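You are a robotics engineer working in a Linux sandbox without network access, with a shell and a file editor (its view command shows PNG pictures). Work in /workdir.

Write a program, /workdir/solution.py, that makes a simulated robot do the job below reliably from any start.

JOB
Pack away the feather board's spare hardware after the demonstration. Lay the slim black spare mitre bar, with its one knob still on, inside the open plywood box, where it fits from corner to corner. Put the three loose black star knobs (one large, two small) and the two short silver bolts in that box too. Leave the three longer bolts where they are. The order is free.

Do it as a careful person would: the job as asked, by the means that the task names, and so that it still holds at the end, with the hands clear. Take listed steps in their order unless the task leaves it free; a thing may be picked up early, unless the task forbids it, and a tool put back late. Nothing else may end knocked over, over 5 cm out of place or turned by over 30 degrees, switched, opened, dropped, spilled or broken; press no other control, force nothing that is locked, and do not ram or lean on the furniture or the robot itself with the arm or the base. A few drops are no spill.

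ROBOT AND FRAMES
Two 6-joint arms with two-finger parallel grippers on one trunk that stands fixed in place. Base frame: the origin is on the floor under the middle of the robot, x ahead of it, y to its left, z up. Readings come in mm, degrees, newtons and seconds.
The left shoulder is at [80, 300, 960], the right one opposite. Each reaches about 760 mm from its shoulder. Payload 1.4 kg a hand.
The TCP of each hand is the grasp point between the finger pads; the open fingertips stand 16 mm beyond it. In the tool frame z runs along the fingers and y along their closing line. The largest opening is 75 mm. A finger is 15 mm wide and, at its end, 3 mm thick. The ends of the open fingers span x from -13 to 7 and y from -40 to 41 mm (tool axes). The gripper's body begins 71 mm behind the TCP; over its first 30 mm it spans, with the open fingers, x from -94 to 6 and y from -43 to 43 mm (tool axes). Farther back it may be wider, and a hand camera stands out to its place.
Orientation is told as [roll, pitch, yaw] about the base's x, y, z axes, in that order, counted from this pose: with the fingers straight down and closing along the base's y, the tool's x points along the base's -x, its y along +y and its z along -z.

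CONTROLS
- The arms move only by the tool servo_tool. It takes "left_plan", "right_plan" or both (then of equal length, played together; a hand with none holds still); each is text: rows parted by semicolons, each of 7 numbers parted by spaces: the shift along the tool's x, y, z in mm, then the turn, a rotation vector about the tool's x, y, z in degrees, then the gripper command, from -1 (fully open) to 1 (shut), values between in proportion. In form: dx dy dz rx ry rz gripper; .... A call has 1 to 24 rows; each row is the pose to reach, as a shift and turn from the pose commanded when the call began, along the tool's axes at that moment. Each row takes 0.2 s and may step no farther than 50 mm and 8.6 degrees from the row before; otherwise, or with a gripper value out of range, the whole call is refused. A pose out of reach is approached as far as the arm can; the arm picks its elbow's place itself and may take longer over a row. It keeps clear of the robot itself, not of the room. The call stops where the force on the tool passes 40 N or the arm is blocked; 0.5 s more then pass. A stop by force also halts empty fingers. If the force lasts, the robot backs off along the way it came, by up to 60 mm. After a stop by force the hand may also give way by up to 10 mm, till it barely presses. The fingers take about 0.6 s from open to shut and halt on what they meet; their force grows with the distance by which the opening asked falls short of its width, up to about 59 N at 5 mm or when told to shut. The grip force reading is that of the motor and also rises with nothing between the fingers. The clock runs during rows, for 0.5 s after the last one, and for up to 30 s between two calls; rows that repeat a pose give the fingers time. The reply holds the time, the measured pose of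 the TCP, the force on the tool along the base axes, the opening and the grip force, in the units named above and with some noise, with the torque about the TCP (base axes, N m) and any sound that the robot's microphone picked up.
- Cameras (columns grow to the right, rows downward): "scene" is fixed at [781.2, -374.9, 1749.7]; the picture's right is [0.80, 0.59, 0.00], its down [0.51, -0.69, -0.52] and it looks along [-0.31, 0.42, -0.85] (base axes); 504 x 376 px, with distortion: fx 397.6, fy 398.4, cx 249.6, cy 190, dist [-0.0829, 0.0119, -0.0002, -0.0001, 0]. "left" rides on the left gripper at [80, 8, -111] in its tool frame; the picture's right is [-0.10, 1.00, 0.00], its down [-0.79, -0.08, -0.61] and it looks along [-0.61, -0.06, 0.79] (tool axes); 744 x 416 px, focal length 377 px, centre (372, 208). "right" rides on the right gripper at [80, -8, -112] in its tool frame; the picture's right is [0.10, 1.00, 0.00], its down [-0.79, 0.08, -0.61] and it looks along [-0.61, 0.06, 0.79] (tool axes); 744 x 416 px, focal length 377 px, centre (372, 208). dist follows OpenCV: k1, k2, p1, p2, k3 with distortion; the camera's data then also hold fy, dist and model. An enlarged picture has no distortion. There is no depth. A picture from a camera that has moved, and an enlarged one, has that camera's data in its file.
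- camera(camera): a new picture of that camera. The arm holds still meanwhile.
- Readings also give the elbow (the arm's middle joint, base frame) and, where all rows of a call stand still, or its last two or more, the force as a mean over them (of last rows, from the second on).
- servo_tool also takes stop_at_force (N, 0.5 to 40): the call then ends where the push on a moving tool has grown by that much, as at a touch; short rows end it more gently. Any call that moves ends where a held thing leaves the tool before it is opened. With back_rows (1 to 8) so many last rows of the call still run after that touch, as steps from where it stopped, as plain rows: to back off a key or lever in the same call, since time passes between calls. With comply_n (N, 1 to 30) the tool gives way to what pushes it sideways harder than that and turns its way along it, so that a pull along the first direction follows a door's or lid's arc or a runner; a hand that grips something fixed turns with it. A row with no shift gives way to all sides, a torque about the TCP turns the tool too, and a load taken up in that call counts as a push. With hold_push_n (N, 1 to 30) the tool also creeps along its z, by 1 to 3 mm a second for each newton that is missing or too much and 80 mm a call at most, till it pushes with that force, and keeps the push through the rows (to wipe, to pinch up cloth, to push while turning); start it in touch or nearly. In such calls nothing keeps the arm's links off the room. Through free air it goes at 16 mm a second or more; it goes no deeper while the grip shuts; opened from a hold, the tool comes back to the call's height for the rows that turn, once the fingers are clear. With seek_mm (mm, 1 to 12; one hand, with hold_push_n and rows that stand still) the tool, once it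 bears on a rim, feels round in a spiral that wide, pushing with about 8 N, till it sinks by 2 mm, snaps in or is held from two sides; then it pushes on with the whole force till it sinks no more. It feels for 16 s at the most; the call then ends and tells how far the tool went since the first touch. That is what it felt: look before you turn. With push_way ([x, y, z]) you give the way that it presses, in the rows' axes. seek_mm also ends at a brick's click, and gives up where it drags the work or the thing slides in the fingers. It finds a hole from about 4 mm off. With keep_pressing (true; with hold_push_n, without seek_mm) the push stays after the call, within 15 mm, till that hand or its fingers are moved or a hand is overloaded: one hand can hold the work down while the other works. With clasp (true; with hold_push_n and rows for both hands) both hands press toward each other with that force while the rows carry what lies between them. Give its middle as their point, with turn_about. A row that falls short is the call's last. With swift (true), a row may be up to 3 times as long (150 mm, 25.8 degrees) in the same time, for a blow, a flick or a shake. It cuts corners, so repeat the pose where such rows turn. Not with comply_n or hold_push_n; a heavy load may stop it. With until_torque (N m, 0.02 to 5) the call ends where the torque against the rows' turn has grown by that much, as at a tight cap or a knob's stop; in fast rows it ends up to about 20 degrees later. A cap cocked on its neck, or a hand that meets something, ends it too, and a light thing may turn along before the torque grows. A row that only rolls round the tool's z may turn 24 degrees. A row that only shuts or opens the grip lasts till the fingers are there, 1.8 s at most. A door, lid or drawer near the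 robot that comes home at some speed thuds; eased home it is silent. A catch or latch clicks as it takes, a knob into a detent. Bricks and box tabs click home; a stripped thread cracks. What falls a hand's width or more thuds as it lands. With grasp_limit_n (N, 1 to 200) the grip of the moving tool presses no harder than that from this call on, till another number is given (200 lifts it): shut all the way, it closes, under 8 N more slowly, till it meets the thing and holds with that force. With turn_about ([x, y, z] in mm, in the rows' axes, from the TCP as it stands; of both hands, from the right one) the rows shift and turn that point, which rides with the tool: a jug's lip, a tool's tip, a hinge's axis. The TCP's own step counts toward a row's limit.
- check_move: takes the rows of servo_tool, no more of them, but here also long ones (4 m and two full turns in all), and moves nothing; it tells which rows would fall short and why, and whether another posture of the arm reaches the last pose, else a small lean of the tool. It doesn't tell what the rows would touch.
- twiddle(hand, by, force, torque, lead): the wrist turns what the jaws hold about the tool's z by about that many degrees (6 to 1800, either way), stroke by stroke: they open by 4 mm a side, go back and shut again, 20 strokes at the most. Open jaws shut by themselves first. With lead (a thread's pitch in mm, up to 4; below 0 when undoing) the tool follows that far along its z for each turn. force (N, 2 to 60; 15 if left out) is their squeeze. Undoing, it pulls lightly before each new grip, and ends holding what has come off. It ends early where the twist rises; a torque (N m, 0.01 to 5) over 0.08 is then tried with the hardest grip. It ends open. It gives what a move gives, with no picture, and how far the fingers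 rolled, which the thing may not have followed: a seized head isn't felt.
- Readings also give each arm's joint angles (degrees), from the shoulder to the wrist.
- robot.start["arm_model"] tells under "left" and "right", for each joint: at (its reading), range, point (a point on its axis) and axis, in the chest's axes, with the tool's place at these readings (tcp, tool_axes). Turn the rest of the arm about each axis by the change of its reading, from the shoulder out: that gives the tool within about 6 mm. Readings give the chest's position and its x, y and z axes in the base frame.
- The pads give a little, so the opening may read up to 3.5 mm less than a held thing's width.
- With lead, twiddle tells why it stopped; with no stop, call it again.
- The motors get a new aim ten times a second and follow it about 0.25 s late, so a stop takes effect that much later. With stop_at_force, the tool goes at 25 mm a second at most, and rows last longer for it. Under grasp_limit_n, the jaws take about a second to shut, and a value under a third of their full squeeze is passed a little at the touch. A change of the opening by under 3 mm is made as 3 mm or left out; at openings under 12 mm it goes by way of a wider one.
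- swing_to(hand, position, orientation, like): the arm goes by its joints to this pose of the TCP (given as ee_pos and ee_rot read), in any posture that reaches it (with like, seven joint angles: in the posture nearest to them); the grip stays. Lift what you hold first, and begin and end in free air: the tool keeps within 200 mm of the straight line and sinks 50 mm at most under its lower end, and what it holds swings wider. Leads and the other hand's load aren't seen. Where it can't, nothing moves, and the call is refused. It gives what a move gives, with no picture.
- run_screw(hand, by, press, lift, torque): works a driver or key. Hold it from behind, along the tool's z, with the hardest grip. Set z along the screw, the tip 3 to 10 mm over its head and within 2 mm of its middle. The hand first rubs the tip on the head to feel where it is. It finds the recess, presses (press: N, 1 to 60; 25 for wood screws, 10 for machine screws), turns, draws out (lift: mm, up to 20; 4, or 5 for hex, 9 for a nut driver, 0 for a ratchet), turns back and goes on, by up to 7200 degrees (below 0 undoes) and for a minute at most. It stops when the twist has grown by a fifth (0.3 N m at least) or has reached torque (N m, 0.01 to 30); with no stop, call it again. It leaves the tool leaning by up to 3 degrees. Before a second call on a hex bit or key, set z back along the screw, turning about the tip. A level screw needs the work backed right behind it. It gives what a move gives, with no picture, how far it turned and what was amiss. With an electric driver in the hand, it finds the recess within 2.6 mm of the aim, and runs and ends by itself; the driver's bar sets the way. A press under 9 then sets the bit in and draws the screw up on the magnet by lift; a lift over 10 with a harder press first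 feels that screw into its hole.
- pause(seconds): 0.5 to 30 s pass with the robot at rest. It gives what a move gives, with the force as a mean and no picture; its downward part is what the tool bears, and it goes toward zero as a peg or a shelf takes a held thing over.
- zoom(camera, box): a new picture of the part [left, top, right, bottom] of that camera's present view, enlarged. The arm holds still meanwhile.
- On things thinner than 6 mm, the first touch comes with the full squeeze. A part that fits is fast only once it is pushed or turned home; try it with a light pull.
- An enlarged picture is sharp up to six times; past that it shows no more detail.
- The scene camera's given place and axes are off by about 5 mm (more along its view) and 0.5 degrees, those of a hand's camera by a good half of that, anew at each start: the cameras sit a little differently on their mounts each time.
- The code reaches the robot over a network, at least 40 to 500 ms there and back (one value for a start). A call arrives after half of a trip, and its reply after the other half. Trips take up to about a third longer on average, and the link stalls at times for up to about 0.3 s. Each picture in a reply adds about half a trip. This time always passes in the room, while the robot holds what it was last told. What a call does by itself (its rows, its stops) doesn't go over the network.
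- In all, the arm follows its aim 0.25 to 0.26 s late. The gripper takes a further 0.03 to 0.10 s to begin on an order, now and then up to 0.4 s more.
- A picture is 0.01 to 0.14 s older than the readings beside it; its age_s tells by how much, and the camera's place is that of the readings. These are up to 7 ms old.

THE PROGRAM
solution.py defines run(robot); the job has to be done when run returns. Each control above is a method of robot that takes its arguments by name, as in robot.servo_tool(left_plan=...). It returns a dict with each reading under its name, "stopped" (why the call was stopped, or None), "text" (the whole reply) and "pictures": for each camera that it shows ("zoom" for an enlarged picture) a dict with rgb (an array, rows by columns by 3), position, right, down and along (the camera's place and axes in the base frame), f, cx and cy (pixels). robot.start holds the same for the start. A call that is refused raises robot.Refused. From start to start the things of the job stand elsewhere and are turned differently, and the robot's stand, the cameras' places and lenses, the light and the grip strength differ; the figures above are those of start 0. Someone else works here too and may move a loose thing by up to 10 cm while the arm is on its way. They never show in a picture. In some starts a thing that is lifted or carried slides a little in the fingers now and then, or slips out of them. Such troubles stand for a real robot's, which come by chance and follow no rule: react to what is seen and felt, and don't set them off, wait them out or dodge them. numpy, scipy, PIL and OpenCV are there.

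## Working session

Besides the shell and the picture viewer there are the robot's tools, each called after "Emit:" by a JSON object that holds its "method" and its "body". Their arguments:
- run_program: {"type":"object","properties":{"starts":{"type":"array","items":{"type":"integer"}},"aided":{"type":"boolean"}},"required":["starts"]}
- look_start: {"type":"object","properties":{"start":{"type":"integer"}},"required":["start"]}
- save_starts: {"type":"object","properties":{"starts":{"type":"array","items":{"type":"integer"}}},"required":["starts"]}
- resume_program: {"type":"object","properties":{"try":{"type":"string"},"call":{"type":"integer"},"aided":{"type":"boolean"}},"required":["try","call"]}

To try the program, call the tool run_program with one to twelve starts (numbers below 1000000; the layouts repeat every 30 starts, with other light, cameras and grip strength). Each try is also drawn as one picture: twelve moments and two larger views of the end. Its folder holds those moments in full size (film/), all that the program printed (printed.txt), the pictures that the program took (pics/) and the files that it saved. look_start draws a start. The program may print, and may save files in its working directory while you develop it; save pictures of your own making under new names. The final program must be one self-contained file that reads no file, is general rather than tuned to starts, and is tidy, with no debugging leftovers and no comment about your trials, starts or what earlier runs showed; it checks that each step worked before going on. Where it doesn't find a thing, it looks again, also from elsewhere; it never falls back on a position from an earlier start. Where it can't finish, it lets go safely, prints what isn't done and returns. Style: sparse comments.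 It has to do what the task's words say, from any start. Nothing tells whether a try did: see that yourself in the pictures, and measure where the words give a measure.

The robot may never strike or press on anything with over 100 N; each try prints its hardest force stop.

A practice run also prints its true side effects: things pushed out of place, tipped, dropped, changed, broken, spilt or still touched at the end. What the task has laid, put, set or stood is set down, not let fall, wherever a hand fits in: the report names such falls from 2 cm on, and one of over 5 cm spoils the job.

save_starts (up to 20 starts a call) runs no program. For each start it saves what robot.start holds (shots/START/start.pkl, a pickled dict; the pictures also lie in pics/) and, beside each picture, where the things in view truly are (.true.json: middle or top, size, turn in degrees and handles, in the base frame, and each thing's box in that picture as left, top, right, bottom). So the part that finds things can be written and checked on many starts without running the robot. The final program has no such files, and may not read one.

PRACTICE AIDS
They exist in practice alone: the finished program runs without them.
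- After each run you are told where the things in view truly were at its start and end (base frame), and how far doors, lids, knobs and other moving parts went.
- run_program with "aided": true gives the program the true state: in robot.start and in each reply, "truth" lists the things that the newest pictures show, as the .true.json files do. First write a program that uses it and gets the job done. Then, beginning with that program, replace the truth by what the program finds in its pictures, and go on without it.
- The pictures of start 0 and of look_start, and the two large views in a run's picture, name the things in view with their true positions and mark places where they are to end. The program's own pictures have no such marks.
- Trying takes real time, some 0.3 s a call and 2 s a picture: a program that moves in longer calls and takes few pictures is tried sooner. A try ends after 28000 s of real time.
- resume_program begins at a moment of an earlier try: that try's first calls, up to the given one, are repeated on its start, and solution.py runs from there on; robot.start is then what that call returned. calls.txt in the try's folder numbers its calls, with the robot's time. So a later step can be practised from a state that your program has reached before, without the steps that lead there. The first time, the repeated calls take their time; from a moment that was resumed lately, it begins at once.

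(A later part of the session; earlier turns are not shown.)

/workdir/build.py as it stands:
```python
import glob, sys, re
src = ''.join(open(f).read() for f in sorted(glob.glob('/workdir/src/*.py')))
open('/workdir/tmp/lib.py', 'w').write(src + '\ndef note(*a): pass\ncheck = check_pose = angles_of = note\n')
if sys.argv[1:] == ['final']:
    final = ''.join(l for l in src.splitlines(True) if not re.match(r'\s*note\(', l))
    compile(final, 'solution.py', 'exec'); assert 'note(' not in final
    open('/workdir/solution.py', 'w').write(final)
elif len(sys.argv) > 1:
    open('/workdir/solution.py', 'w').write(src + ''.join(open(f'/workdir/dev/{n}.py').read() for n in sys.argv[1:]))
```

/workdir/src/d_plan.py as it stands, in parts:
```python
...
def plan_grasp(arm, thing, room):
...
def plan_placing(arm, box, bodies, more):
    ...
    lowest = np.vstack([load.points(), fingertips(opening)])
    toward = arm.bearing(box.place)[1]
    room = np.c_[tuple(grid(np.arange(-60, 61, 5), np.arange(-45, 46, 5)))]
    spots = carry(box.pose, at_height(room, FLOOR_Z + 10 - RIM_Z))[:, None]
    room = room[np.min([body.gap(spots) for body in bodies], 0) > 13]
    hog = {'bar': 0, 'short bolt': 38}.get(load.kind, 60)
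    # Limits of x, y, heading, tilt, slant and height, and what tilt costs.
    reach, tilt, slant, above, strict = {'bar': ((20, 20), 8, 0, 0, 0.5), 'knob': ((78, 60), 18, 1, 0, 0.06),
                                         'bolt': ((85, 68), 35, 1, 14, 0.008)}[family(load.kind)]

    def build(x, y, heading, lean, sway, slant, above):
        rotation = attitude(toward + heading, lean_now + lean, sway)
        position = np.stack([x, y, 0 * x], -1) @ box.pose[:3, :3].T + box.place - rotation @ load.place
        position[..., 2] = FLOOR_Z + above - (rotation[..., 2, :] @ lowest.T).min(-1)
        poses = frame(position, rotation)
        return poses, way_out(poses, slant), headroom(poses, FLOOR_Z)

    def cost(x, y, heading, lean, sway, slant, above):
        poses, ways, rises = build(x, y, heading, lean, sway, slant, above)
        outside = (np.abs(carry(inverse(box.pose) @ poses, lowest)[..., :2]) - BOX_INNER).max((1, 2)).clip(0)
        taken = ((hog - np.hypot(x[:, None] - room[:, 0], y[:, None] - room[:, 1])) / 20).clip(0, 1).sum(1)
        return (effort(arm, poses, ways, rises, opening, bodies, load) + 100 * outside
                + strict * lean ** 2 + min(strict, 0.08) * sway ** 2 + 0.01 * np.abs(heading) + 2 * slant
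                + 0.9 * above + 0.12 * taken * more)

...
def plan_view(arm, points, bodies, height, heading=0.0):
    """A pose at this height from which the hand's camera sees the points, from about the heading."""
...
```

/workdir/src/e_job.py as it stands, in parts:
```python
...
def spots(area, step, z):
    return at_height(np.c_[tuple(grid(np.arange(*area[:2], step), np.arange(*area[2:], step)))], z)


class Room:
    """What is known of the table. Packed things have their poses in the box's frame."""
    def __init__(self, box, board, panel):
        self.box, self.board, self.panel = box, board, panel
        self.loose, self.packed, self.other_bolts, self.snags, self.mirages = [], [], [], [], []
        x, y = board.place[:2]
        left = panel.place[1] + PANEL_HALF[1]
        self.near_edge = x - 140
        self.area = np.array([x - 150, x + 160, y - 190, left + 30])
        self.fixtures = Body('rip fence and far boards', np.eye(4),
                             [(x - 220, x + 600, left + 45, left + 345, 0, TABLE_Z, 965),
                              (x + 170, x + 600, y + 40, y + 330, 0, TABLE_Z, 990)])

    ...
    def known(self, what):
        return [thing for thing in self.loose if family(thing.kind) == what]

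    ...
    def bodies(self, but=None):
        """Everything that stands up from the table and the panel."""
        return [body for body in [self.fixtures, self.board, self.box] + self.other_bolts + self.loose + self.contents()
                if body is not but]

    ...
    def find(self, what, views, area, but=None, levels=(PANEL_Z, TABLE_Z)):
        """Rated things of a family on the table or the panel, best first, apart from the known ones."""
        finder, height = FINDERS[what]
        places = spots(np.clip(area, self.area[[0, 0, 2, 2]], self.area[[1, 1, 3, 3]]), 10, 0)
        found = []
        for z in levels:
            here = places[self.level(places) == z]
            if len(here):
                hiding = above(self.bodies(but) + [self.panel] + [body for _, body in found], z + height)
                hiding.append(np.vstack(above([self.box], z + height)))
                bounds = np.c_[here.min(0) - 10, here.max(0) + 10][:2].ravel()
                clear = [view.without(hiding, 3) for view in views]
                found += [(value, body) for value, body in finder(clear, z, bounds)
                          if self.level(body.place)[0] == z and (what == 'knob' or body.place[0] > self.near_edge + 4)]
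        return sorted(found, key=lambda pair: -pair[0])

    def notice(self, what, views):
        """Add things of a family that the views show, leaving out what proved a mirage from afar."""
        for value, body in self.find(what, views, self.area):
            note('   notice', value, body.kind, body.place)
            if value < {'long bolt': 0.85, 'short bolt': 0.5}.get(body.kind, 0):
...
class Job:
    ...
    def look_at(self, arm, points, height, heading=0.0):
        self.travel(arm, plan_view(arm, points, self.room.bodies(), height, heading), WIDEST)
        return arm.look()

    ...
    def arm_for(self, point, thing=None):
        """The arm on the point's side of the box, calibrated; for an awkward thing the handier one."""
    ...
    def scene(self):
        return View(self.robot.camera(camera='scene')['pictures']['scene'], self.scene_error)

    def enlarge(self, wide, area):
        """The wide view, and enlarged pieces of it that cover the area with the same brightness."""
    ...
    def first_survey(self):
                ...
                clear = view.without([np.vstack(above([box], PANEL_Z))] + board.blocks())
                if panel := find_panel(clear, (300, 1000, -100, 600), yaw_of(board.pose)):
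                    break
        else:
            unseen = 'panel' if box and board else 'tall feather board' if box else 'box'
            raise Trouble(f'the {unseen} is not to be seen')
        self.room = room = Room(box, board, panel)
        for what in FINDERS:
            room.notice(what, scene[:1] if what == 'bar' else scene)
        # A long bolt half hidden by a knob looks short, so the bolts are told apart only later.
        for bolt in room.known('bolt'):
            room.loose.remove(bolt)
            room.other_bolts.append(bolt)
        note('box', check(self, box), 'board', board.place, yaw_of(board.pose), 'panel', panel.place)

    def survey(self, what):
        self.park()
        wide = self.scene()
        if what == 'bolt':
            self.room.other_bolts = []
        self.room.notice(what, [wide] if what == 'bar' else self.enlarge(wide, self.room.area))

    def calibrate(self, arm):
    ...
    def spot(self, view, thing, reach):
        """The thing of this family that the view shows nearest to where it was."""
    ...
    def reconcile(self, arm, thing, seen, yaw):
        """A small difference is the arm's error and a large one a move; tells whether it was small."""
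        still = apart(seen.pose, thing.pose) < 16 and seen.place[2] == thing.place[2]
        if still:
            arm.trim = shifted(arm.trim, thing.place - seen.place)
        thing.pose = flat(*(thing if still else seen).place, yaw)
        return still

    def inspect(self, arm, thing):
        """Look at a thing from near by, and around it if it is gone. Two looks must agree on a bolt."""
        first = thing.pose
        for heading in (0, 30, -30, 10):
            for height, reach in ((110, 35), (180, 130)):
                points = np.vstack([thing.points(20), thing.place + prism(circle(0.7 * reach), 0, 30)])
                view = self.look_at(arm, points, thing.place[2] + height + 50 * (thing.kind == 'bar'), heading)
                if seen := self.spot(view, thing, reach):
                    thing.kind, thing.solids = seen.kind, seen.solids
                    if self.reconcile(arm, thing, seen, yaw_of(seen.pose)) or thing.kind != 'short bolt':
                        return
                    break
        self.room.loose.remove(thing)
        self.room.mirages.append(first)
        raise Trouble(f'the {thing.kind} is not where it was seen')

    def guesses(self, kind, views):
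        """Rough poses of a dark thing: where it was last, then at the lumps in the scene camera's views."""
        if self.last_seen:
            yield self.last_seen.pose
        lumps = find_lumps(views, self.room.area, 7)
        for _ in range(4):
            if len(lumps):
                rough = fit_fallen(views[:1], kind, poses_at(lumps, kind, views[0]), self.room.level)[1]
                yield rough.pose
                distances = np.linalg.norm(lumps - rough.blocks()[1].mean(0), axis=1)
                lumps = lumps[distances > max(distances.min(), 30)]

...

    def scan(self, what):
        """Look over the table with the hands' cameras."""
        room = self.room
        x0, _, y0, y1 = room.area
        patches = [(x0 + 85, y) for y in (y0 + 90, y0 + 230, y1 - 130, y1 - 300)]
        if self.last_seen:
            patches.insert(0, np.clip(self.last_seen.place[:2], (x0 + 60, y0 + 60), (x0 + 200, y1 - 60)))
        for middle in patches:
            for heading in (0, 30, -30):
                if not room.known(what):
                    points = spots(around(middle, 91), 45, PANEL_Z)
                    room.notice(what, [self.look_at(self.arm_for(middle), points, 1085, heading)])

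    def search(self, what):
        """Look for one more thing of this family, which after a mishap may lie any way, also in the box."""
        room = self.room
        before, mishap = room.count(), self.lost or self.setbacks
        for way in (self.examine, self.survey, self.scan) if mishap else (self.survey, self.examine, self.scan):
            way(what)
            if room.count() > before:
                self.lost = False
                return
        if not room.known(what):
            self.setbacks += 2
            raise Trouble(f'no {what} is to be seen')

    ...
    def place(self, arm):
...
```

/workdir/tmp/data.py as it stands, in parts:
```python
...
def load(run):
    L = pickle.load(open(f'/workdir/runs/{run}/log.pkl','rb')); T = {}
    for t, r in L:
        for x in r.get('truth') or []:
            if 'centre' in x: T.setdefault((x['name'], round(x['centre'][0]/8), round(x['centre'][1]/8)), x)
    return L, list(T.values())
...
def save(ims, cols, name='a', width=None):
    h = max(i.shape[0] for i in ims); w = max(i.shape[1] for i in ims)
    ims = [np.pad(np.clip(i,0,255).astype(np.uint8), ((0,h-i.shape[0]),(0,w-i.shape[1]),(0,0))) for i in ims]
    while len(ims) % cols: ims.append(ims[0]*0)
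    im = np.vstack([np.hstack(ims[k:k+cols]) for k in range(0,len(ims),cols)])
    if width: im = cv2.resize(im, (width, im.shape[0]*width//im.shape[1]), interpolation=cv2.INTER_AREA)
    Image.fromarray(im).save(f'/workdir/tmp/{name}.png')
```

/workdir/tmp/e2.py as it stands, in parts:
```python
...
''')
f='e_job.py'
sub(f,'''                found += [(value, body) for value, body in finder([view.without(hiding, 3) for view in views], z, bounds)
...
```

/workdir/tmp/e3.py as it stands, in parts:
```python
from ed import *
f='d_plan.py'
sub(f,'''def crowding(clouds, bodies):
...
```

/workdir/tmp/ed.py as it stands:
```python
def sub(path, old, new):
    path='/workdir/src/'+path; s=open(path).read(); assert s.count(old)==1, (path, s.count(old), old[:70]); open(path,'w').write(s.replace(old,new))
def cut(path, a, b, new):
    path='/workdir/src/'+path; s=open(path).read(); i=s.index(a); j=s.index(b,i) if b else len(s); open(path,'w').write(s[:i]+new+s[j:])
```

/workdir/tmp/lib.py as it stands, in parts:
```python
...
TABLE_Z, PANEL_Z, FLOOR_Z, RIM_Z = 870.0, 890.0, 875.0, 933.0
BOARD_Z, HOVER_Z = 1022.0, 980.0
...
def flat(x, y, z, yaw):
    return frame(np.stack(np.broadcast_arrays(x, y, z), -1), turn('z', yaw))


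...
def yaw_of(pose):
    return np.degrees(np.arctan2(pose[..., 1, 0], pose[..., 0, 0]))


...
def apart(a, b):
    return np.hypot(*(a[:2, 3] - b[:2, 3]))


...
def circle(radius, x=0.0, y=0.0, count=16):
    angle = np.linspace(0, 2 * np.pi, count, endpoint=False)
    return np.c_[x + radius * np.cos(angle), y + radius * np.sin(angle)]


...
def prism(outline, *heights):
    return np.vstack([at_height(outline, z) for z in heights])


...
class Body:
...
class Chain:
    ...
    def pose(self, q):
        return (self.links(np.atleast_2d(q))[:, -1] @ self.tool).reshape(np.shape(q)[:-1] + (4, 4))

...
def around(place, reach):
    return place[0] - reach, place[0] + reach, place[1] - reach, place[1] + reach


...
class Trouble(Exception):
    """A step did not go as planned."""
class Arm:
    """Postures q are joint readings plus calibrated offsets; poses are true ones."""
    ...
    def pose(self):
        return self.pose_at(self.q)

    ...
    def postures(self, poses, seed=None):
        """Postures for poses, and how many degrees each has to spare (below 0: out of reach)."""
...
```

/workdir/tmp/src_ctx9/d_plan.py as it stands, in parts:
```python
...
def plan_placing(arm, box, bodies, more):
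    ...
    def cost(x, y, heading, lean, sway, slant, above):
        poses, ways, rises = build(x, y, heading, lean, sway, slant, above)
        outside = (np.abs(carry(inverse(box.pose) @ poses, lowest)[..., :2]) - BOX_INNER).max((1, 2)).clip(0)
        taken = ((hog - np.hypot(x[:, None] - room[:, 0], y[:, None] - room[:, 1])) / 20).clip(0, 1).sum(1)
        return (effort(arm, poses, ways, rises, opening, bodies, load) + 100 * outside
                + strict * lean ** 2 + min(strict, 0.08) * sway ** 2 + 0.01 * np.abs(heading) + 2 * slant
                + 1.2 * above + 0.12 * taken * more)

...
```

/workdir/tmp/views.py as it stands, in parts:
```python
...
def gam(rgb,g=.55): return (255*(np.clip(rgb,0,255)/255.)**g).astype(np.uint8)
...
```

View /workdir/tmp/a.png

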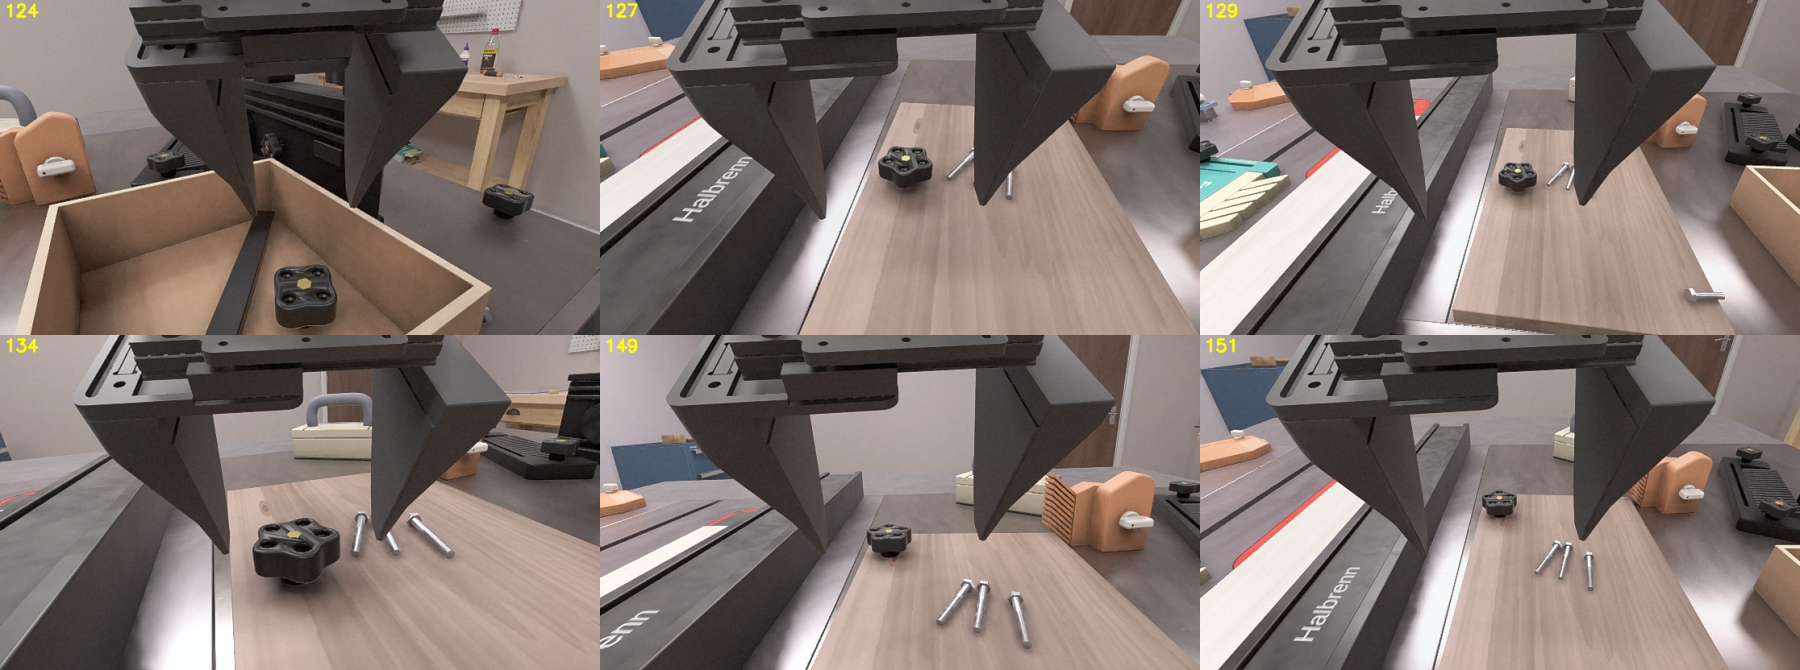

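```bash
cd /workdir; cat src/c_arm.py; cat tmp/data.py | head -40; cat tmp/replay.py
```

```text
# ---------------------------------------------------------------- the arms

class Trouble(Exception):
    """A step did not go as planned."""


class Arm:
    """Postures q are joint readings plus calibrated offsets; poses are true ones."""

    ELBOW_STRAIGHT = 24.0

    def __init__(self, robot, side):
        self.robot, self.side = robot, side
        self.chain = Chain(robot.start['arm_model'][side], robot.start['chest position'])
        self.shoulder = self.chain.points[0]
        self.limits = self.chain.limits + [2.5, -2.5]
        self.offsets, self.sag, self.play = np.zeros((3, 6))
        self.friction = np.array([0.2, 0.65, 0.4, 0.35, 0.25, 0.3])
        self.base, self.trim = np.eye(4), np.eye(4)
        self.width, self.load, self.calibrated = WIDEST, None, False
        self.read(robot.start)
        self.aim, self.asked, self.hover = self.angles, self.angles, None
        to_tool = inverse(self.chain.pose(self.angles))
        self.eye = View(robot.start['pictures'][side], to_tool).without(hand_blocks(WIDEST), 7)

    def read(self, reply):
        self.angles = np.array(reply[self.side + '_joint angles'], float)[self.chain.joints]
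        self.opening = reply[self.side + '_opening']

    @property
    def q(self):
        return self.angles + self.offsets

    @property
    def pose(self):
        return self.pose_at(self.q)

    @property
    def empty(self):
        return self.opening < 2.5

    def pose_at(self, q):
        return self.trim @ self.chain.pose(q)

    def bearing(self, point):
        """Distance and heading of a point from the shoulder."""
        x, y = np.moveaxis(np.asarray(point)[..., :2] - self.shoulder[:2], -1, 0)
        return np.hypot(x, y), np.degrees(np.arctan2(y, x))

    def postures(self, poses, seed=None):
        """Postures for poses, and how many degrees each has to spare (below 0: out of reach)."""
        if seed is None:
            seed = np.tile([0.0, 50, 65, 50, 90, 0], (len(poses), 1))
            seed[:, 0] = self.bearing(poses[:, :3, 3])[1] * self.chain.axes[0, 2]
        q, solved = self.chain.solve(inverse(self.trim) @ poses, seed)
        angles = q - self.offsets
        spare = np.minimum(angles - self.limits[:, 0], self.limits[:, 1] - angles).min(1)
        # Near the straight elbow a degree gives little reach, so the reach counts instead.
        reach = 200 * (np.cos(np.radians(self.ELBOW_STRAIGHT / 2)) - np.cos(np.radians(angles[:, 2].clip(0) / 2)))
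        return q, np.where(solved, np.minimum(spare, reach), -30.0)

    def cloud(self, q, opening, load=None, step=6):
        """Points on the hand and its load for each posture."""
        links = self.trim @ self.chain.links(q)
        shut, parting = hand_cloud(step)
        tool = links[:, 5] @ self.chain.tool
        parts = [carry(tool, shut + parting * np.reshape(opening, (-1, 1, 1))),
                 carry(links[:, 4] @ self.chain.tool, WRIST_MOTOR)]
        if load is not None:
            parts.append(carry(tool @ load.pose, load.cloud(step + 1)))
        return np.concatenate(parts, 1).astype(np.float32)

    def follow(self, path, width=None, steady=False):
        """Play postures as rows, leading each joint by its sag and friction, which are learnt on the way.

        A steady move may meet something: it goes on from the posture last asked for and learns nothing.
        """
        self.width = self.width if width is None else width
        for first in range(0, len(path), 20):
            self.asked, before, aims = self.asked if steady else self.q, self.angles, []
            for q in path[first:first + 20]:
                self.play = np.clip(self.play + (q - self.asked) / 0.15, -1, 1)
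                aims.append(q - self.offsets + self.sag + self.friction * self.play)
                self.asked = q
            self.send(aims)
            if not steady and self.angles[2] > self.ELBOW_STRAIGHT + 5:
                slack = self.aim - self.angles
                sliding = (np.abs(self.play) > 0.99) & (np.abs(self.angles - before) > 0.15)
                surprise = slack - self.sag - np.where(sliding, self.friction * self.play,
                                                       np.clip(slack - self.sag, -self.friction, self.friction))
                self.sag += 0.45 * surprise.clip(-1.5, 1.5)
                self.friction = np.clip(self.friction + 0.2 * surprise * self.play * sliding, 0.1, 1.2)
                self.play = np.clip((slack - self.sag) / self.friction, -1, 1)

    def send(self, aims):
        first = difference(self.chain.pose(aims[0]), self.chain.pose(self.aim)).reshape(2, 3)
        count = int((np.linalg.norm(first, axis=1) / [45, 8]).max())
        aims = [*np.linspace(self.aim, aims[0], count + 2)[1:-1], *aims]
        rows = difference(inverse(self.chain.pose(self.aim)) @ self.chain.pose(np.array(aims)), np.eye(4))
        grip = 1 - 2 * self.width / WIDEST
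        plan = '; '.join(' '.join(f'{value:.3f}' for value in (*row, grip)) for row in rows)
        try:
            reply = self.robot.servo_tool(**{self.side + '_plan': plan})
        except self.robot.Refused as refusal:
            raise Trouble(f'a move of the {self.side} arm was refused: {refusal}') from None
        self.read(reply)
        self.aim = aims[-1]
        if reply['stopped'] or 'out of reach' in reply['text']:
            self.aim, self.asked, self.play = self.angles + self.sag, self.q, np.zeros(6)
            note('   short', reply['text'][:200].replace('\n', ' '))
        if reply['stopped']:
            raise Trouble(reply['stopped'])

    def set_fingers(self, width):
        self.width = width
        self.send([self.aim] * 3)

    def sweep(self, waypoints, stride, width=None):
        """Go through postures along straight lines in joint space."""
        path, last = [], self.q
        for q in waypoints:
            steps = self.chain.pose(np.linspace(last, q, 13))
            steps = np.linalg.norm(difference(steps[1:], steps[:-1]).reshape(-1, 2, 3), axis=2)
            count = int(np.ceil(12 * (steps / [stride, 5.5]).max() + 1e-3))
            path.extend(np.linspace(last, q, count + 1)[1:])
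            last = q
        self.follow(path, width)

    def glide(self, goal, stride=12.0, width=None, steady=False):
        """Move the tool in a straight line."""
        start = self.pose_at(self.asked) if steady else self.pose
        way = difference(goal, start)
        count = int(np.ceil(max(np.linalg.norm(way[:3]) / stride, np.linalg.norm(way[3:]) / 4, 1)))
        path, spare = self.postures(nudged(start, np.linspace(0, way, count + 1)[1:], start[:3, 3]), self.q)
        if spare.min() < -2.5:
            raise Trouble(f'the {self.side} arm cannot reach')
        self.follow(path, width, steady)

    def settle(self, goal, within=2.2, stride=12.0, width=None):
        self.glide(goal, stride, width)
        for _ in range(2):
            if np.linalg.norm(difference(goal, self.pose)[:3]) > within:
                self.glide(goal)
        if np.linalg.norm(difference(goal, self.pose)[:3]) > 12:
            raise Trouble(f'the {self.side} arm does not get to its place')

    def step_down(self, goal):
        """Tells by how much the hand fell short of the step."""
        lag = self.pose[2, 3] - self.pose_at(self.asked)[2, 3]
        self.glide(goal, 6.0, steady=True)
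        note('   step', difference(self.pose, goal)[:3], self.pose[2, 3] - goal[2, 3] - lag)
        return self.pose[2, 3] - goal[2, 3] - lag

    def touch(self, depth):
        """Feel downward by at most depth; tells whether something bears the hand."""
        behind = 0
        for _ in range(depth // 4):
            missed = self.step_down(shifted(self.pose_at(self.asked), [0, 0, -4]))
            behind = max(behind + missed, 0)
            if behind > 5 and missed > 2.5 or behind > 11:
                return True
        return False

    def lower(self, goal, beyond=0):
        """Go down to the goal in steps and feel beyond it; tells whether something bears the hand."""
        start = self.pose_at(self.asked)
        count = int(np.ceil(np.linalg.norm(goal[:3, 3] - start[:3, 3]) / 16))
        for share in np.linspace(0, 1, count + 1)[1:]:
            if self.step_down(nudged(start, share * difference(goal, start), start[:3, 3])) > 6 and self.touch(8):
                return True
        return self.touch(beyond)

    def rise(self):
        """Return to where the last descent began."""
        if self.hover is not None and self.pose[2, 3] < self.pose_at(self.hover)[2, 3] - 8:
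            self.glide(self.pose_at(self.hover))
        self.hover, self.trim = None, self.base

    def relax(self, share=0.0):
        """Stop pressing, without moving; a share of the lead against friction may stay."""
        self.asked, self.play = self.q, share * self.play
        self.send([self.angles + self.sag + self.friction * self.play])

    def rest(self):
        """Ease off after a touch, but stay on the surface."""
        height = self.pose[2, 3]
        self.relax(0.6)
        for _ in range(2):
            if self.pose[2, 3] > height + 1:
                self.step_down(shifted(self.pose_at(self.asked), [0, 0, -3]))

    def look(self):
        picture = self.robot.camera(camera=self.side)['pictures'][self.side]
        view = View(picture, self.pose @ inverse(self.chain.pose(self.angles)))
        return view.without([carry(self.pose, block) for block in hand_blocks(self.opening)], 7)

    def calibrate(self, sightings):
        """Fit joint offsets and a shift to pairs of joint readings and true tool poses."""
        angles, poses = map(np.array, zip(*sightings))

        def misfit(x):
            error = difference(shifted(self.chain.pose(angles + x[:6]), x[6:]), poses)
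            return np.r_[(error / [2, 2, 2, 0.3, 0.3, 0.3]).ravel(), x[:6] / 2, x[6:] / [5, 5, 2]]

        x = least_squares(misfit, np.zeros(9), loss='soft_l1', f_scale=1.5).x
        self.offsets, self.base, self.trim = x[:6], frame(x[6:]), frame(x[6:])


import sys, pickle, json, glob; sys.path.insert(0,'/workdir/tmp')
from lib import *
from PIL import Image
np.set_printoptions(suppress=True, linewidth=200, precision=2)
def things(T, name): return [t for t in T if t['name'] == name and 'centre' in t]
def load(run):
    L = pickle.load(open(f'/workdir/runs/{run}/log.pkl','rb')); T = {}
    for t, r in L:
        for x in r.get('truth') or []:
            if 'centre' in x: T.setdefault((x['name'], round(x['centre'][0]/8), round(x['centre'][1]/8)), x)
    return L, list(T.values())
def read_pose(r, h): return frame(r[h+'_ee_pos'], turn('xyz', *r[h+'_ee_rot']) @ FINGERS_DOWN)
def true_box(T):
    b = things(T,'plywood box')[0]; return flat(b['centre'][0], b['centre'][1], RIM_Z, b['yaw'])
def save(ims, cols, name='a', width=None):
    h = max(i.shape[0] for i in ims); w = max(i.shape[1] for i in ims)
    ims = [np.pad(np.clip(i,0,255).astype(np.uint8), ((0,h-i.shape[0]),(0,w-i.shape[1]),(0,0))) for i in ims]
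    while len(ims) % cols: ims.append(ims[0]*0)
    im = np.vstack([np.hstack(ims[k:k+cols]) for k in range(0,len(ims),cols)])
    if width: im = cv2.resize(im, (width, im.shape[0]*width//im.shape[1]), interpolation=cv2.INTER_AREA)
    Image.fromarray(im).save(f'/workdir/tmp/{name}.png')
"""replay.py RUN.. : replays logged runs with their own solution and dumps the placing states"""
import sys,pickle,importlib.util,copy,os,glob,numpy as np
def go(d):
    L=pickle.load(open(d+'/log.pkl','rb'))
    sp=importlib.util.spec_from_file_location('sol',d+'/solution.py'); m=importlib.util.module_from_spec(sp); sp.loader.exec_module(m)
    m.note=lambda *a:None; m.check=m.check_pose=m.angles_of=lambda *a:None; m.print=lambda *a:None
    class R:
        Refused=KeyError; start=L[0][2]; i=0
        def __getattr__(s,name):
            def call(**kw):
                s.i+=1
                if L[s.i][0]!=name: raise SystemExit(f'diverged at {s.i}')
                return L[s.i][2]
            return call
    r=R(); out=[]; pp=m.plan_placing; pack=lambda b:(b.kind,b.pose.copy(),b.solids)
    def plan(arm,box,bodies,more):
        mv=pp(arm,box,bodies,more)
        out.append(dict(n=r.i,arm={k:copy.deepcopy(v) for k,v in arm.__dict__.items() if k not in('robot','eye','chain','load')},load=pack(arm.load),box=pack(box),bodies=[pack(b) for b in bodies],more=more,move=tuple(mv),path=[]))
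        return mv
    m.plan_placing=plan; send=m.Arm.send
    def send2(arm,aims):
        try: send(arm,aims)
        finally:
            if out and r.i<out[-1]['n']+35: out[-1]['path'].append((r.i,arm.pose,arm.opening,arm.load is not None,arm.trim.copy()))
    m.Arm.send=send2
    try: m._run(r)
    except SystemExit as e: print(d,e)
    truth=[(i,[t for t in e[2].get('truth') or [] if 'centre' in t]) for i,e in enumerate(L)]
    pickle.dump(dict(plans=out,truth=truth,start={k:v for k,v in L[0][2].items() if k!='truth'}),open(f'/workdir/tmp/pl_{d[-3:]}.pkl','wb'))
for a in sys.argv[1:]:
    for d in sorted(glob.glob(f'/workdir/runs/{a}*')):
        if os.path.exists(d+'/log.pkl'): go(d); print(d,flush=True)
```

```bash
cd /workdir/tmp; python3 - <<'E'
from ed import *
sub('d_plan.py',"35, 1, 14, 0.008","35, 1, 10, 0.008")
sub('d_plan.py',"+ 0.9 * above","+ 1.2 * above")
sub('e_job.py',"""        self.area = np.array([x - 150, x + 160, y - 190, left + 30])
""","""        self.area = np.array([x - 150, x + 160, y - 190, left + 30])
        self.limits = self.area + [0, 90, 0, 0]
""")
sub('e_job.py',"self.area[[0, 0, 2, 2]], self.area[[1, 1, 3, 3]]","self.limits[[0, 0, 2, 2]], self.limits[[1, 1, 3, 3]]")
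sub('e_job.py',"""        return sorted(found, key=lambda pair: -pair[0])

    def notice(self, what, views):
        \"\"\"Add things of a family that the views show, leaving out what proved a mirage from afar.\"\"\"
        for value, body in self.find(what, views, self.area):
""","""        others = [thing for thing in self.known(what) if thing is not but]
        return sorted((pair for pair in found if all(apart(pair[1].pose, other.pose) > 20 for other in others)),
                      key=lambda pair: -pair[0])

    def notice(self, what, views, area):
        \"\"\"Add things of a family that the views show, leaving out what proved a mirage from afar.\"\"\"
        for value, body in self.find(what, views, area):
""")
sub('e_job.py',"room.notice(what, scene[:1] if what == 'bar' else scene)","room.notice(what, scene[:1] if what == 'bar' else scene, room.area)")
sub('e_job.py',"""        wide = self.scene()
        if what == 'bolt':
            self.room.other_bolts = []
        self.room.notice(what, [wide] if what == 'bar' else self.enlarge(wide, self.room.area))
""","""        wide, area = self.scene(), self.room.limits if self.setbacks else self.room.area
        if what == 'bolt':
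            self.room.other_bolts = []
        self.room.notice(what, [wide] if what == 'bar' else self.enlarge(wide, area), area)
""")
cut('e_job.py',"    def inspect(self","    def guesses",'''    def inspect(self, arm, thing):
        """Look at a thing from near by, and around it if it is gone, until it is seen where it is expected."""
        first = thing.pose
        for heading in (0, 30, -30, 10):
            for height, radius, reach in ((110, 25, 35), (180, 90, 160)):
                points = np.vstack([thing.points(20), thing.place + prism(circle(radius), 0, 30)])
                view = self.look_at(arm, points, thing.place[2] + height + 50 * (thing.kind == 'bar'), heading)
                if seen := self.spot(view, thing, reach):
                    thing.kind, thing.solids = seen.kind, seen.solids
                    if self.reconcile(arm, thing, seen, yaw_of(seen.pose)):
                        return
                    break
        self.room.loose.remove(thing)
        self.room.mirages.append(first)
        raise Trouble(f'the {thing.kind} is not where it was seen')

''')
cut('e_job.py',"    def scan(self","    def search",'''    def scan(self, what):
        """Look over the table with the hands' cameras."""
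        room = self.room
        x0, _, y0, y1 = room.area
        patches = [(x0 + 85, y) for y in (y0 + 90, y0 + 230, y1 - 130, y1 - 300)] + [(x0 + 260, y1 - 140)]
        if self.last_seen:
            patches.insert(0, np.clip(self.last_seen.place[:2], (x0 + 60, y0 + 60), (x0 + 200, y1 - 60)))
        for middle in patches:
            for heading in (0, 30, -30):
                if not room.known(what):
                    points = spots(around(middle, 91), 45, PANEL_Z)
                    room.notice(what, [self.look_at(self.arm_for(middle), points, 1085, heading)], room.limits)

''')
E
cd ..; python3 build.py; cd tmp; cat > t90.py <<'E'
from data import *
import types
st=pickle.load(open('/workdir/runs/043_start109/log.pkl','rb'))[0][2]
R=types.SimpleNamespace(start=st)
arm=Arm(R,'left')
box=Body('box',flat(540,10,RIM_Z,90)); board=Body('tall board',flat(570,-127,BOARD_Z,0)); panel=Body('panel',flat(627,308,PANEL_Z,0))
room=Room(box,board,panel)
for kind in ('large knob','small knob','short bolt'):
  for x in (680,700,720,740,767,790):
    t=Body(kind,flat(x,396,PANEL_Z,90)); room.loose=[t]
    mv=plan_grasp(arm,t,room); print(kind,x,round(mv.cost),np.degrees(np.arccos(-mv.pose[2,2])).round(),arm.postures(mv.pose[None])[1].round(1))
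for m in ((680,321),):
    for h in (0,30,-30):
        print(plan_view(arm,spots(around(m,91),45,PANEL_Z),room.bodies(),1085,h)[:3,3])
t=Body('large knob',flat(767,396,PANEL_Z,0))
for hh,r in((110,25),(180,90)):
    try: print(plan_view(arm,np.vstack([t.points(20),t.place+prism(circle(r),0,30)]),room.bodies(),890+hh,0)[:3,3])
    except Trouble as e: print(e)
E
python3 t90.py
```

```text
large knob 680 5 42.0 [10.3]
large knob 700 6 48.0 [12.3]
large knob 720 18 49.0 [3.5]
large knob 740 42 53.0 [7.1]
large knob 767 5031 32.0 [-30.]
large knob 790 5031 30.0 [-30.]
small knob 680 4 44.0 [15.1]
small knob 700 6 46.0 [9.]
small knob 720 13 49.0 [5.1]
small knob 740 37 53.0 [5.4]
small knob 767 5031 30.0 [-30.]
small knob 790 5031 28.0 [-30.]
short bolt 680 39 51.0 [5.3]
short bolt 700 52 52.0 [6.5]
short bolt 720 69 50.0 [5.6]
short bolt 740 5032 12.0 [-30.]
short bolt 767 5032 12.0 [-30.]
short bolt 790 5032 12.0 [-30.]
[ 491.41  337.7  1085.  ]
[ 472.22  233.29 1085.  ]
[ 463.42  416.12 1085.  ]
[ 654.06  354.95 1000.  ]
[ 557.97  382.69 1070.  ]
```

```bash
cd /workdir; sed -n 96,127p runs/042_start109/calls.txt | tr '\n' ';'; echo
cat > solution.py <<'E'
import numpy as np
def run(robot):
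    s = robot.start
    print({k: s[k] for k in s if k.startswith('left')})
    r = robot.camera(camera='left')
    for t in r.get('truth') or []:
        if 'knob' in t['name']: print(t['name'], t.get('centre'), t.get('yaw'))
E
```

```text
96 159.6 s servo_tool;97 161.0 s servo_tool;98 162.5 s servo_tool;99 163.9 s servo_tool;100 165.4 s servo_tool;101 166.5 s servo_tool;102 167.6 s servo_tool;103 168.6 s servo_tool;104 170.2 s servo_tool;105 172.5 s servo_tool;106 172.8 s camera;107 177.4 s servo_tool;108 177.7 s camera;109 179.8 s servo_tool;110 180.2 s camera;111 180.7 s camera;112 185.1 s servo_tool;113 186.7 s servo_tool;114 187.9 s servo_tool;115 188.2 s camera;116 189.4 s servo_tool;117 190.5 s servo_tool;118 191.7 s servo_tool;119 192.9 s servo_tool;120 194.2 s servo_tool;121 195.2 s servo_tool;122 196.8 s servo_tool;123 198.2 s servo_tool;124 200.1 s servo_tool;125 202.3 s servo_tool;126 202.7 s camera;127 206.4 s servo_tool;
```

Emit:
{"method": "resume_program", "body": {"try": "042_start109", "call": 119, "aided": true}}

```text
start 109: the program ran to its end; ended at 194 s after 1 calls; force stops 0; side effects: none; picture: runs/044_start109/film.png
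truly, at the start (base frame, mm): spare mitre bar middle [589.0, 227.0, 918.0], turned 144.0 degrees; plywood box top [536.0, 1.0, 875.0], turned 0.0 degrees; large star knob middle [577.0, 310.0, 905.0], turned 110.0 degrees; plywood box middle [536.0, 1.0, 901.0], turned 0.0 degrees; small four-lobed knob middle [508.0, -282.0, 883.0], turned 45.0 degrees; small four-lobed knob middle [493.0, 402.0, 903.0], turned 29.0 degrees; short hex bolt middle [462.0, 203.0, 894.0], turned 179.0 degrees; short hex bolt middle [452.0, -118.0, 874.0], turned -180.0 degrees; threaded star knob middle [518.0, 278.0, 918.0], turned 144.0 degrees; fence lock lever middle [277.0, 538.0, 772.0], turned to -0.0 degrees (shut 0.0, open 70.0); tall board far knob middle [570.0, -127.0, 1013.0], turned to 0.0 degrees (shut 0.0, open 270.0); walnut panel middle [627.0, 308.0, 880.0], turned 88.0 degrees; hex bolt middle [635.0, 283.0, 894.0], turned -94.0 degrees; tall board comb middle [696.0, -162.0, 939.0], slid to 0.0 (shut 0.0, open 9.0); tall board side knob middle [675.0, -104.0, 930.0], turned to 0.0 degrees (shut 0.0, open 270.0); hex bolt middle [652.0, 310.0, 894.0], turned -102.0 degrees
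truly, at the end (base frame, mm): spare mitre bar middle [544.0, -7.0, 903.0], turned 143.0 degrees; plywood box top [536.0, 1.0, 875.0], turned 0.0 degrees; large star knob middle [624.0, 391.0, 905.0], turned 110.0 degrees; plywood box middle [536.0, 1.0, 901.0], turned 0.0 degrees; small four-lobed knob middle [508.0, -282.0, 883.0], turned 45.0 degrees; small four-lobed knob middle [508.0, -37.0, 888.0], turned -71.0 degrees; short hex bolt middle [462.0, 203.0, 894.0], turned 179.0 degrees; short hex bolt middle [452.0, -118.0, 874.0], turned -180.0 degrees; hex bolt middle [658.0, 330.0, 894.0], turned -116.0 degrees; walnut panel middle [627.0, 308.0, 880.0], turned 88.0 degrees; hex bolt middle [652.0, 310.0, 894.0], turned -102.0 degrees; hex bolt middle [635.0, 283.0, 894.0], turned -94.0 degrees; rip fence middle [695.0, 538.0, 896.0], slid to 0.0 (shut -90.0, open 360.0); plywood board middle [594.0, 653.0, 879.0], turned 90.0 degrees; small board magnet knob middle [792.0, 102.0, 915.0], turned to -0.0 degrees (shut 0.0, open 180.0); small magnetic feather board middle [827.0, 116.0, 920.0], turned 96.0 degrees
truly, parts that move: fence lock lever turns from 0 (shut) to 70 (open) degrees: -0 at the start, -0 to -0 on the way, -0 at the end; tall board far knob turns from 0 (shut) to 270 (open) degrees: 0 at the start, 0 to 0 on the way, 0 at the end; tall board comb slides from 0 (shut) to 9 (open) mm: 0 at the start, 0 to 0 on the way, 0 at the end; tall board side knob turns from 0 (shut) to 270 (open) degrees: 0 at the start, 0 to 0 on the way, 0 at the end; hold-down arm turns from 0 (shut) to 60 (open) degrees: -0 at the start, -0 to -0 on the way, -0 at the end; flat board far knob turns from 0 (shut) to 270 (open) degrees: 0 at the start, 0 to 0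 on the way, 0 at the end; small board magnet knob turns from 0 (shut) to 180 (open) degrees: -0 at the start, -0 to -0 on the way, -0 at the end; rip fence slides from -90 (shut) to 360 (open) mm: 0 at the start, 0 to 0 on the way, 0 at the end
{'left_ee_pos': [599.9, 394.2, 943.6], 'left_ee_rot': [3.6, -36.8, -11.9], 'left_contact_force': [-4.5, -0.1, -0.4], 'left_moment': [-0.01, 0.09, -0.03], 'left_opening': 72.1, 'left_grasp_force': 0.0, 'left_joint angles': [-11.5, 39.9, 0.0, 63.8, 40.7, 79.6, -18.9], 'left_elbow': [245.0, 338.0, 1163.0], "left joints allow a turn about the tool's z of": [100.0, -140.0]}
large star knob [624.0, 391.0, 905.0] 110.0
small four-lobed knob [508.0, -282.0, 883.0] 45.0
small four-lobed knob [508.0, -37.0, 888.0] -71.0
small board magnet knob [792.0, 102.0, 915.0] None
```

Emit:
{"method": "resume_program", "body": {"try": "042_start109", "call": 121, "aided": true}}

```text
start 109: the program ran to its end; ended at 196 s after 1 calls; force stops 0; side effects: none; picture: runs/045_start109/film.png
truly, at the start (base frame, mm): spare mitre bar middle [589.0, 227.0, 918.0], turned 144.0 degrees; plywood box top [536.0, 1.0, 875.0], turned 0.0 degrees; large star knob middle [577.0, 310.0, 905.0], turned 110.0 degrees; plywood box middle [536.0, 1.0, 901.0], turned 0.0 degrees; small four-lobed knob middle [508.0, -282.0, 883.0], turned 45.0 degrees; small four-lobed knob middle [493.0, 402.0, 903.0], turned 29.0 degrees; short hex bolt middle [462.0, 203.0, 894.0], turned 179.0 degrees; short hex bolt middle [452.0, -118.0, 874.0], turned -180.0 degrees; threaded star knob middle [518.0, 278.0, 918.0], turned 144.0 degrees; fence lock lever middle [277.0, 538.0, 772.0], turned to -0.0 degrees (shut 0.0, open 70.0);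 tall board far knob middle [570.0, -127.0, 1013.0], turned to 0.0 degrees (shut 0.0, open 270.0); walnut panel middle [627.0, 308.0, 880.0], turned 88.0 degrees; hex bolt middle [635.0, 283.0, 894.0], turned -94.0 degrees; tall board comb middle [696.0, -162.0, 939.0], slid to 0.0 (shut 0.0, open 9.0); tall board side knob middle [675.0, -104.0, 930.0], turned to 0.0 degrees (shut 0.0, open 270.0); hex bolt middle [652.0, 310.0, 894.0], turned -102.0 degrees
truly, at the end (base frame, mm): spare mitre bar middle [544.0, -7.0, 903.0], turned 143.0 degrees; plywood box top [536.0, 1.0, 875.0], turned 0.0 degrees; large star knob middle [624.0, 391.0, 905.0], turned 110.0 degrees; plywood box middle [536.0, 1.0, 901.0], turned 0.0 degrees; small four-lobed knob middle [508.0, -282.0, 883.0], turned 45.0 degrees; small four-lobed knob middle [508.0, -37.0, 888.0], turned -71.0 degrees; short hex bolt middle [462.0, 203.0, 894.0], turned 179.0 degrees; short hex bolt middle [452.0, -118.0, 874.0], turned -180.0 degrees; hex bolt middle [658.0, 330.0, 894.0], turned -116.0 degrees; walnut panel middle [627.0, 308.0, 880.0], turned 88.0 degrees; hex bolt middle [652.0, 310.0, 894.0], turned -102.0 degrees; hex bolt middle [635.0, 283.0, 894.0], turned -94.0 degrees; rip fence middle [695.0, 538.0, 896.0], slid to 0.0 (shut -90.0, open 360.0); plywood board middle [594.0, 653.0, 879.0], turned 90.0 degrees; small board magnet knob middle [792.0, 102.0, 915.0], turned to -0.0 degrees (shut 0.0, open 180.0); small magnetic feather board middle [827.0, 116.0, 920.0], turned 96.0 degrees
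truly, parts that move: fence lock lever turns from 0 (shut) to 70 (open) degrees: -0 at the start, -0 to -0 on the way, -0 at the end; tall board far knob turns from 0 (shut) to 270 (open) degrees: 0 at the start, 0 to 0 on the way, 0 at the end; tall board comb slides from 0 (shut) to 9 (open) mm: 0 at the start, 0 to 0 on the way, 0 at the end; tall board side knob turns from 0 (shut) to 270 (open) degrees: 0 at the start, 0 to 0 on the way, 0 at the end; rip fence slides from -90 (shut) to 360 (open) mm: 0 at the start, 0 to 0 on the way, 0 at the end; small board magnet knob turns from 0 (shut) to 180 (open) degrees: -0 at the start, -0 to -0 on the way, -0 at the end
{'left_ee_pos': [606.7, 393.1, 933.5], 'left_ee_rot': [3.6, -36.8, -11.9], 'left_contact_force': [-5.5, -0.4, -1.0], 'left_mean force': [-6.03, -0.52, -0.9], 'left_moment': [-0.01, 0.04, -0.05], 'left_opening': 72.1, 'left_grasp_force': 0.0, 'left_joint angles': [-11.3, 41.7, 0.0, 63.0, 39.6, 79.7, -18.7], 'left_elbow': [252.1, 338.0, 1157.0], "left joints allow a turn about the tool's z of": [100.0, -140.0]}
large star knob [624.0, 391.0, 905.0] 110.0
small four-lobed knob [508.0, -282.0, 883.0] 45.0
small four-lobed knob [508.0, -37.0, 888.0] -71.0
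small board magnet knob [792.0, 102.0, 915.0] None
```

```bash
cd /workdir; cat > solution.py <<'E'
import numpy as np
def show(robot, tag):
    r = robot.camera(camera='left')
    for t in r.get('truth') or []:
        if 'large' in t['name']: print(tag, t['name'], t.get('centre'), t.get('yaw'))
def run(robot):
    show(robot, 'before')
    r = robot.servo_tool(left_plan='0 0 0 0 0 0 1')
    print(r['left_opening'], r['left_ee_pos'], r['stopped'])
    show(robot, 'after')
    r = robot.servo_tool(left_plan='0 0 0 0 0 0 1;0 0 0 0 0 0 1;0 0 0 0 0 0 1')
    print(r['left_opening'], r['left_ee_pos'], r['stopped'])
    show(robot, 'after2')
E
ls runs/045_start109/pics
```

```text
149_left.json
149_left.png
```

Emit:
{"method": "resume_program", "body": {"try": "042_start109", "call": 121, "aided": true}}

```text
start 109: the program ran to its end; ended at 200 s after 5 calls; force stops 0; side effects: star knob is still touched; picture: runs/046_start109/film.png
truly, at the start (base frame, mm): spare mitre bar middle [589.0, 227.0, 918.0], turned 144.0 degrees; plywood box top [536.0, 1.0, 875.0], turned 0.0 degrees; large star knob middle [577.0, 310.0, 905.0], turned 110.0 degrees; plywood box middle [536.0, 1.0, 901.0], turned 0.0 degrees; small four-lobed knob middle [508.0, -282.0, 883.0], turned 45.0 degrees; small four-lobed knob middle [493.0, 402.0, 903.0], turned 29.0 degrees; short hex bolt middle [462.0, 203.0, 894.0], turned 179.0 degrees; short hex bolt middle [452.0, -118.0, 874.0], turned -180.0 degrees; threaded star knob middle [518.0, 278.0, 918.0], turned 144.0 degrees; fence lock lever middle [277.0, 538.0, 772.0], turned to -0.0 degrees (shut 0.0, open 70.0); tall board far knob middle [570.0, -127.0, 1013.0], turned to 0.0 degrees (shut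 0.0, open 270.0); walnut panel middle [627.0, 308.0, 880.0], turned 88.0 degrees; hex bolt middle [635.0, 283.0, 894.0], turned -94.0 degrees; tall board comb middle [696.0, -162.0, 939.0], slid to 0.0 (shut 0.0, open 9.0); tall board side knob middle [675.0, -104.0, 930.0], turned to 0.0 degrees (shut 0.0, open 270.0); hex bolt middle [652.0, 310.0, 894.0], turned -102.0 degrees
truly, at the end (base frame, mm): spare mitre bar middle [544.0, -7.0, 903.0], turned 143.0 degrees; plywood box top [536.0, 1.0, 875.0], turned 0.0 degrees; large star knob middle [640.0, 387.0, 906.0], turned 134.0 degrees; plywood box middle [536.0, 1.0, 901.0], turned 0.0 degrees; small four-lobed knob middle [508.0, -282.0, 883.0], turned 45.0 degrees; small four-lobed knob middle [508.0, -37.0, 888.0], turned -71.0 degrees; short hex bolt middle [462.0, 203.0, 894.0], turned 179.0 degrees; short hex bolt middle [452.0, -118.0, 874.0], turned -180.0 degrees; hex bolt middle [658.0, 330.0, 894.0], turned -116.0 degrees; walnut panel middle [627.0, 308.0, 880.0], turned 88.0 degrees; hex bolt middle [652.0, 310.0, 894.0], turned -102.0 degrees; hex bolt middle [635.0, 283.0, 894.0], turned -94.0 degrees; rip fence middle [695.0, 538.0, 896.0], slid to 0.0 (shut -90.0, open 360.0); plywood board middle [594.0, 653.0, 879.0], turned 90.0 degrees; small magnetic board comb middle [834.0, 173.0, 921.0], slid to -0.0 (shut 0.0, open 8.0); small board magnet knob middle [792.0, 102.0, 915.0], turned to -0.0 degrees (shut 0.0, open 180.0)
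truly, parts that move: fence lock lever turns from 0 (shut) to 70 (open) degrees: -0 at the start, -0 to -0 on the way, -0 at the end; tall board far knob turns from 0 (shut) to 270 (open) degrees: 0 at the start, 0 to 0 on the way, 0 at the end; tall board comb slides from 0 (shut) to 9 (open) mm: 0 at the start, 0 to 0 on the way, 0 at the end; tall board side knob turns from 0 (shut) to 270 (open) degrees: 0 at the start, 0 to 0 on the way, 0 at the end; rip fence slides from -90 (shut) to 360 (open) mm: 0 at the start, 0 to 0 on the way, 0 at the end; small board magnet knob turns from 0 (shut) to 180 (open) degrees: -0 at the start, -0 to -0 on the way, -0 at the end; small magnetic board comb slides from 0 (shut) to 8 (open) mm: -0 at the start, -0 to -0 on the way, -0 at the end
before large star knob [624.0, 391.0, 905.0] 110.0
34.3 [609.3, 393.1, 935.0] None
after large star knob [640.0, 387.0, 906.0] 134.0
34.3 [609.2, 393.0, 934.8] None
after2 large star knob [640.0, 387.0, 906.0] 134.0
```

```bash
cd /workdir/tmp; ls ../runs/046_start109/pics; python3 - <<'E'
from data import *
from views import gam
fs=sorted(glob.glob('/workdir/runs/046_start109/pics/*left.png'))[-3:-1]
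save([gam(cv2.imread(f)[...,::-1].astype(np.float32),.75)[::-1,::-1] for f in fs],2)
E
```

```text
149_left.json
149_left.png
151_left.json
151_left.png
153_left.json
153_left.png
```

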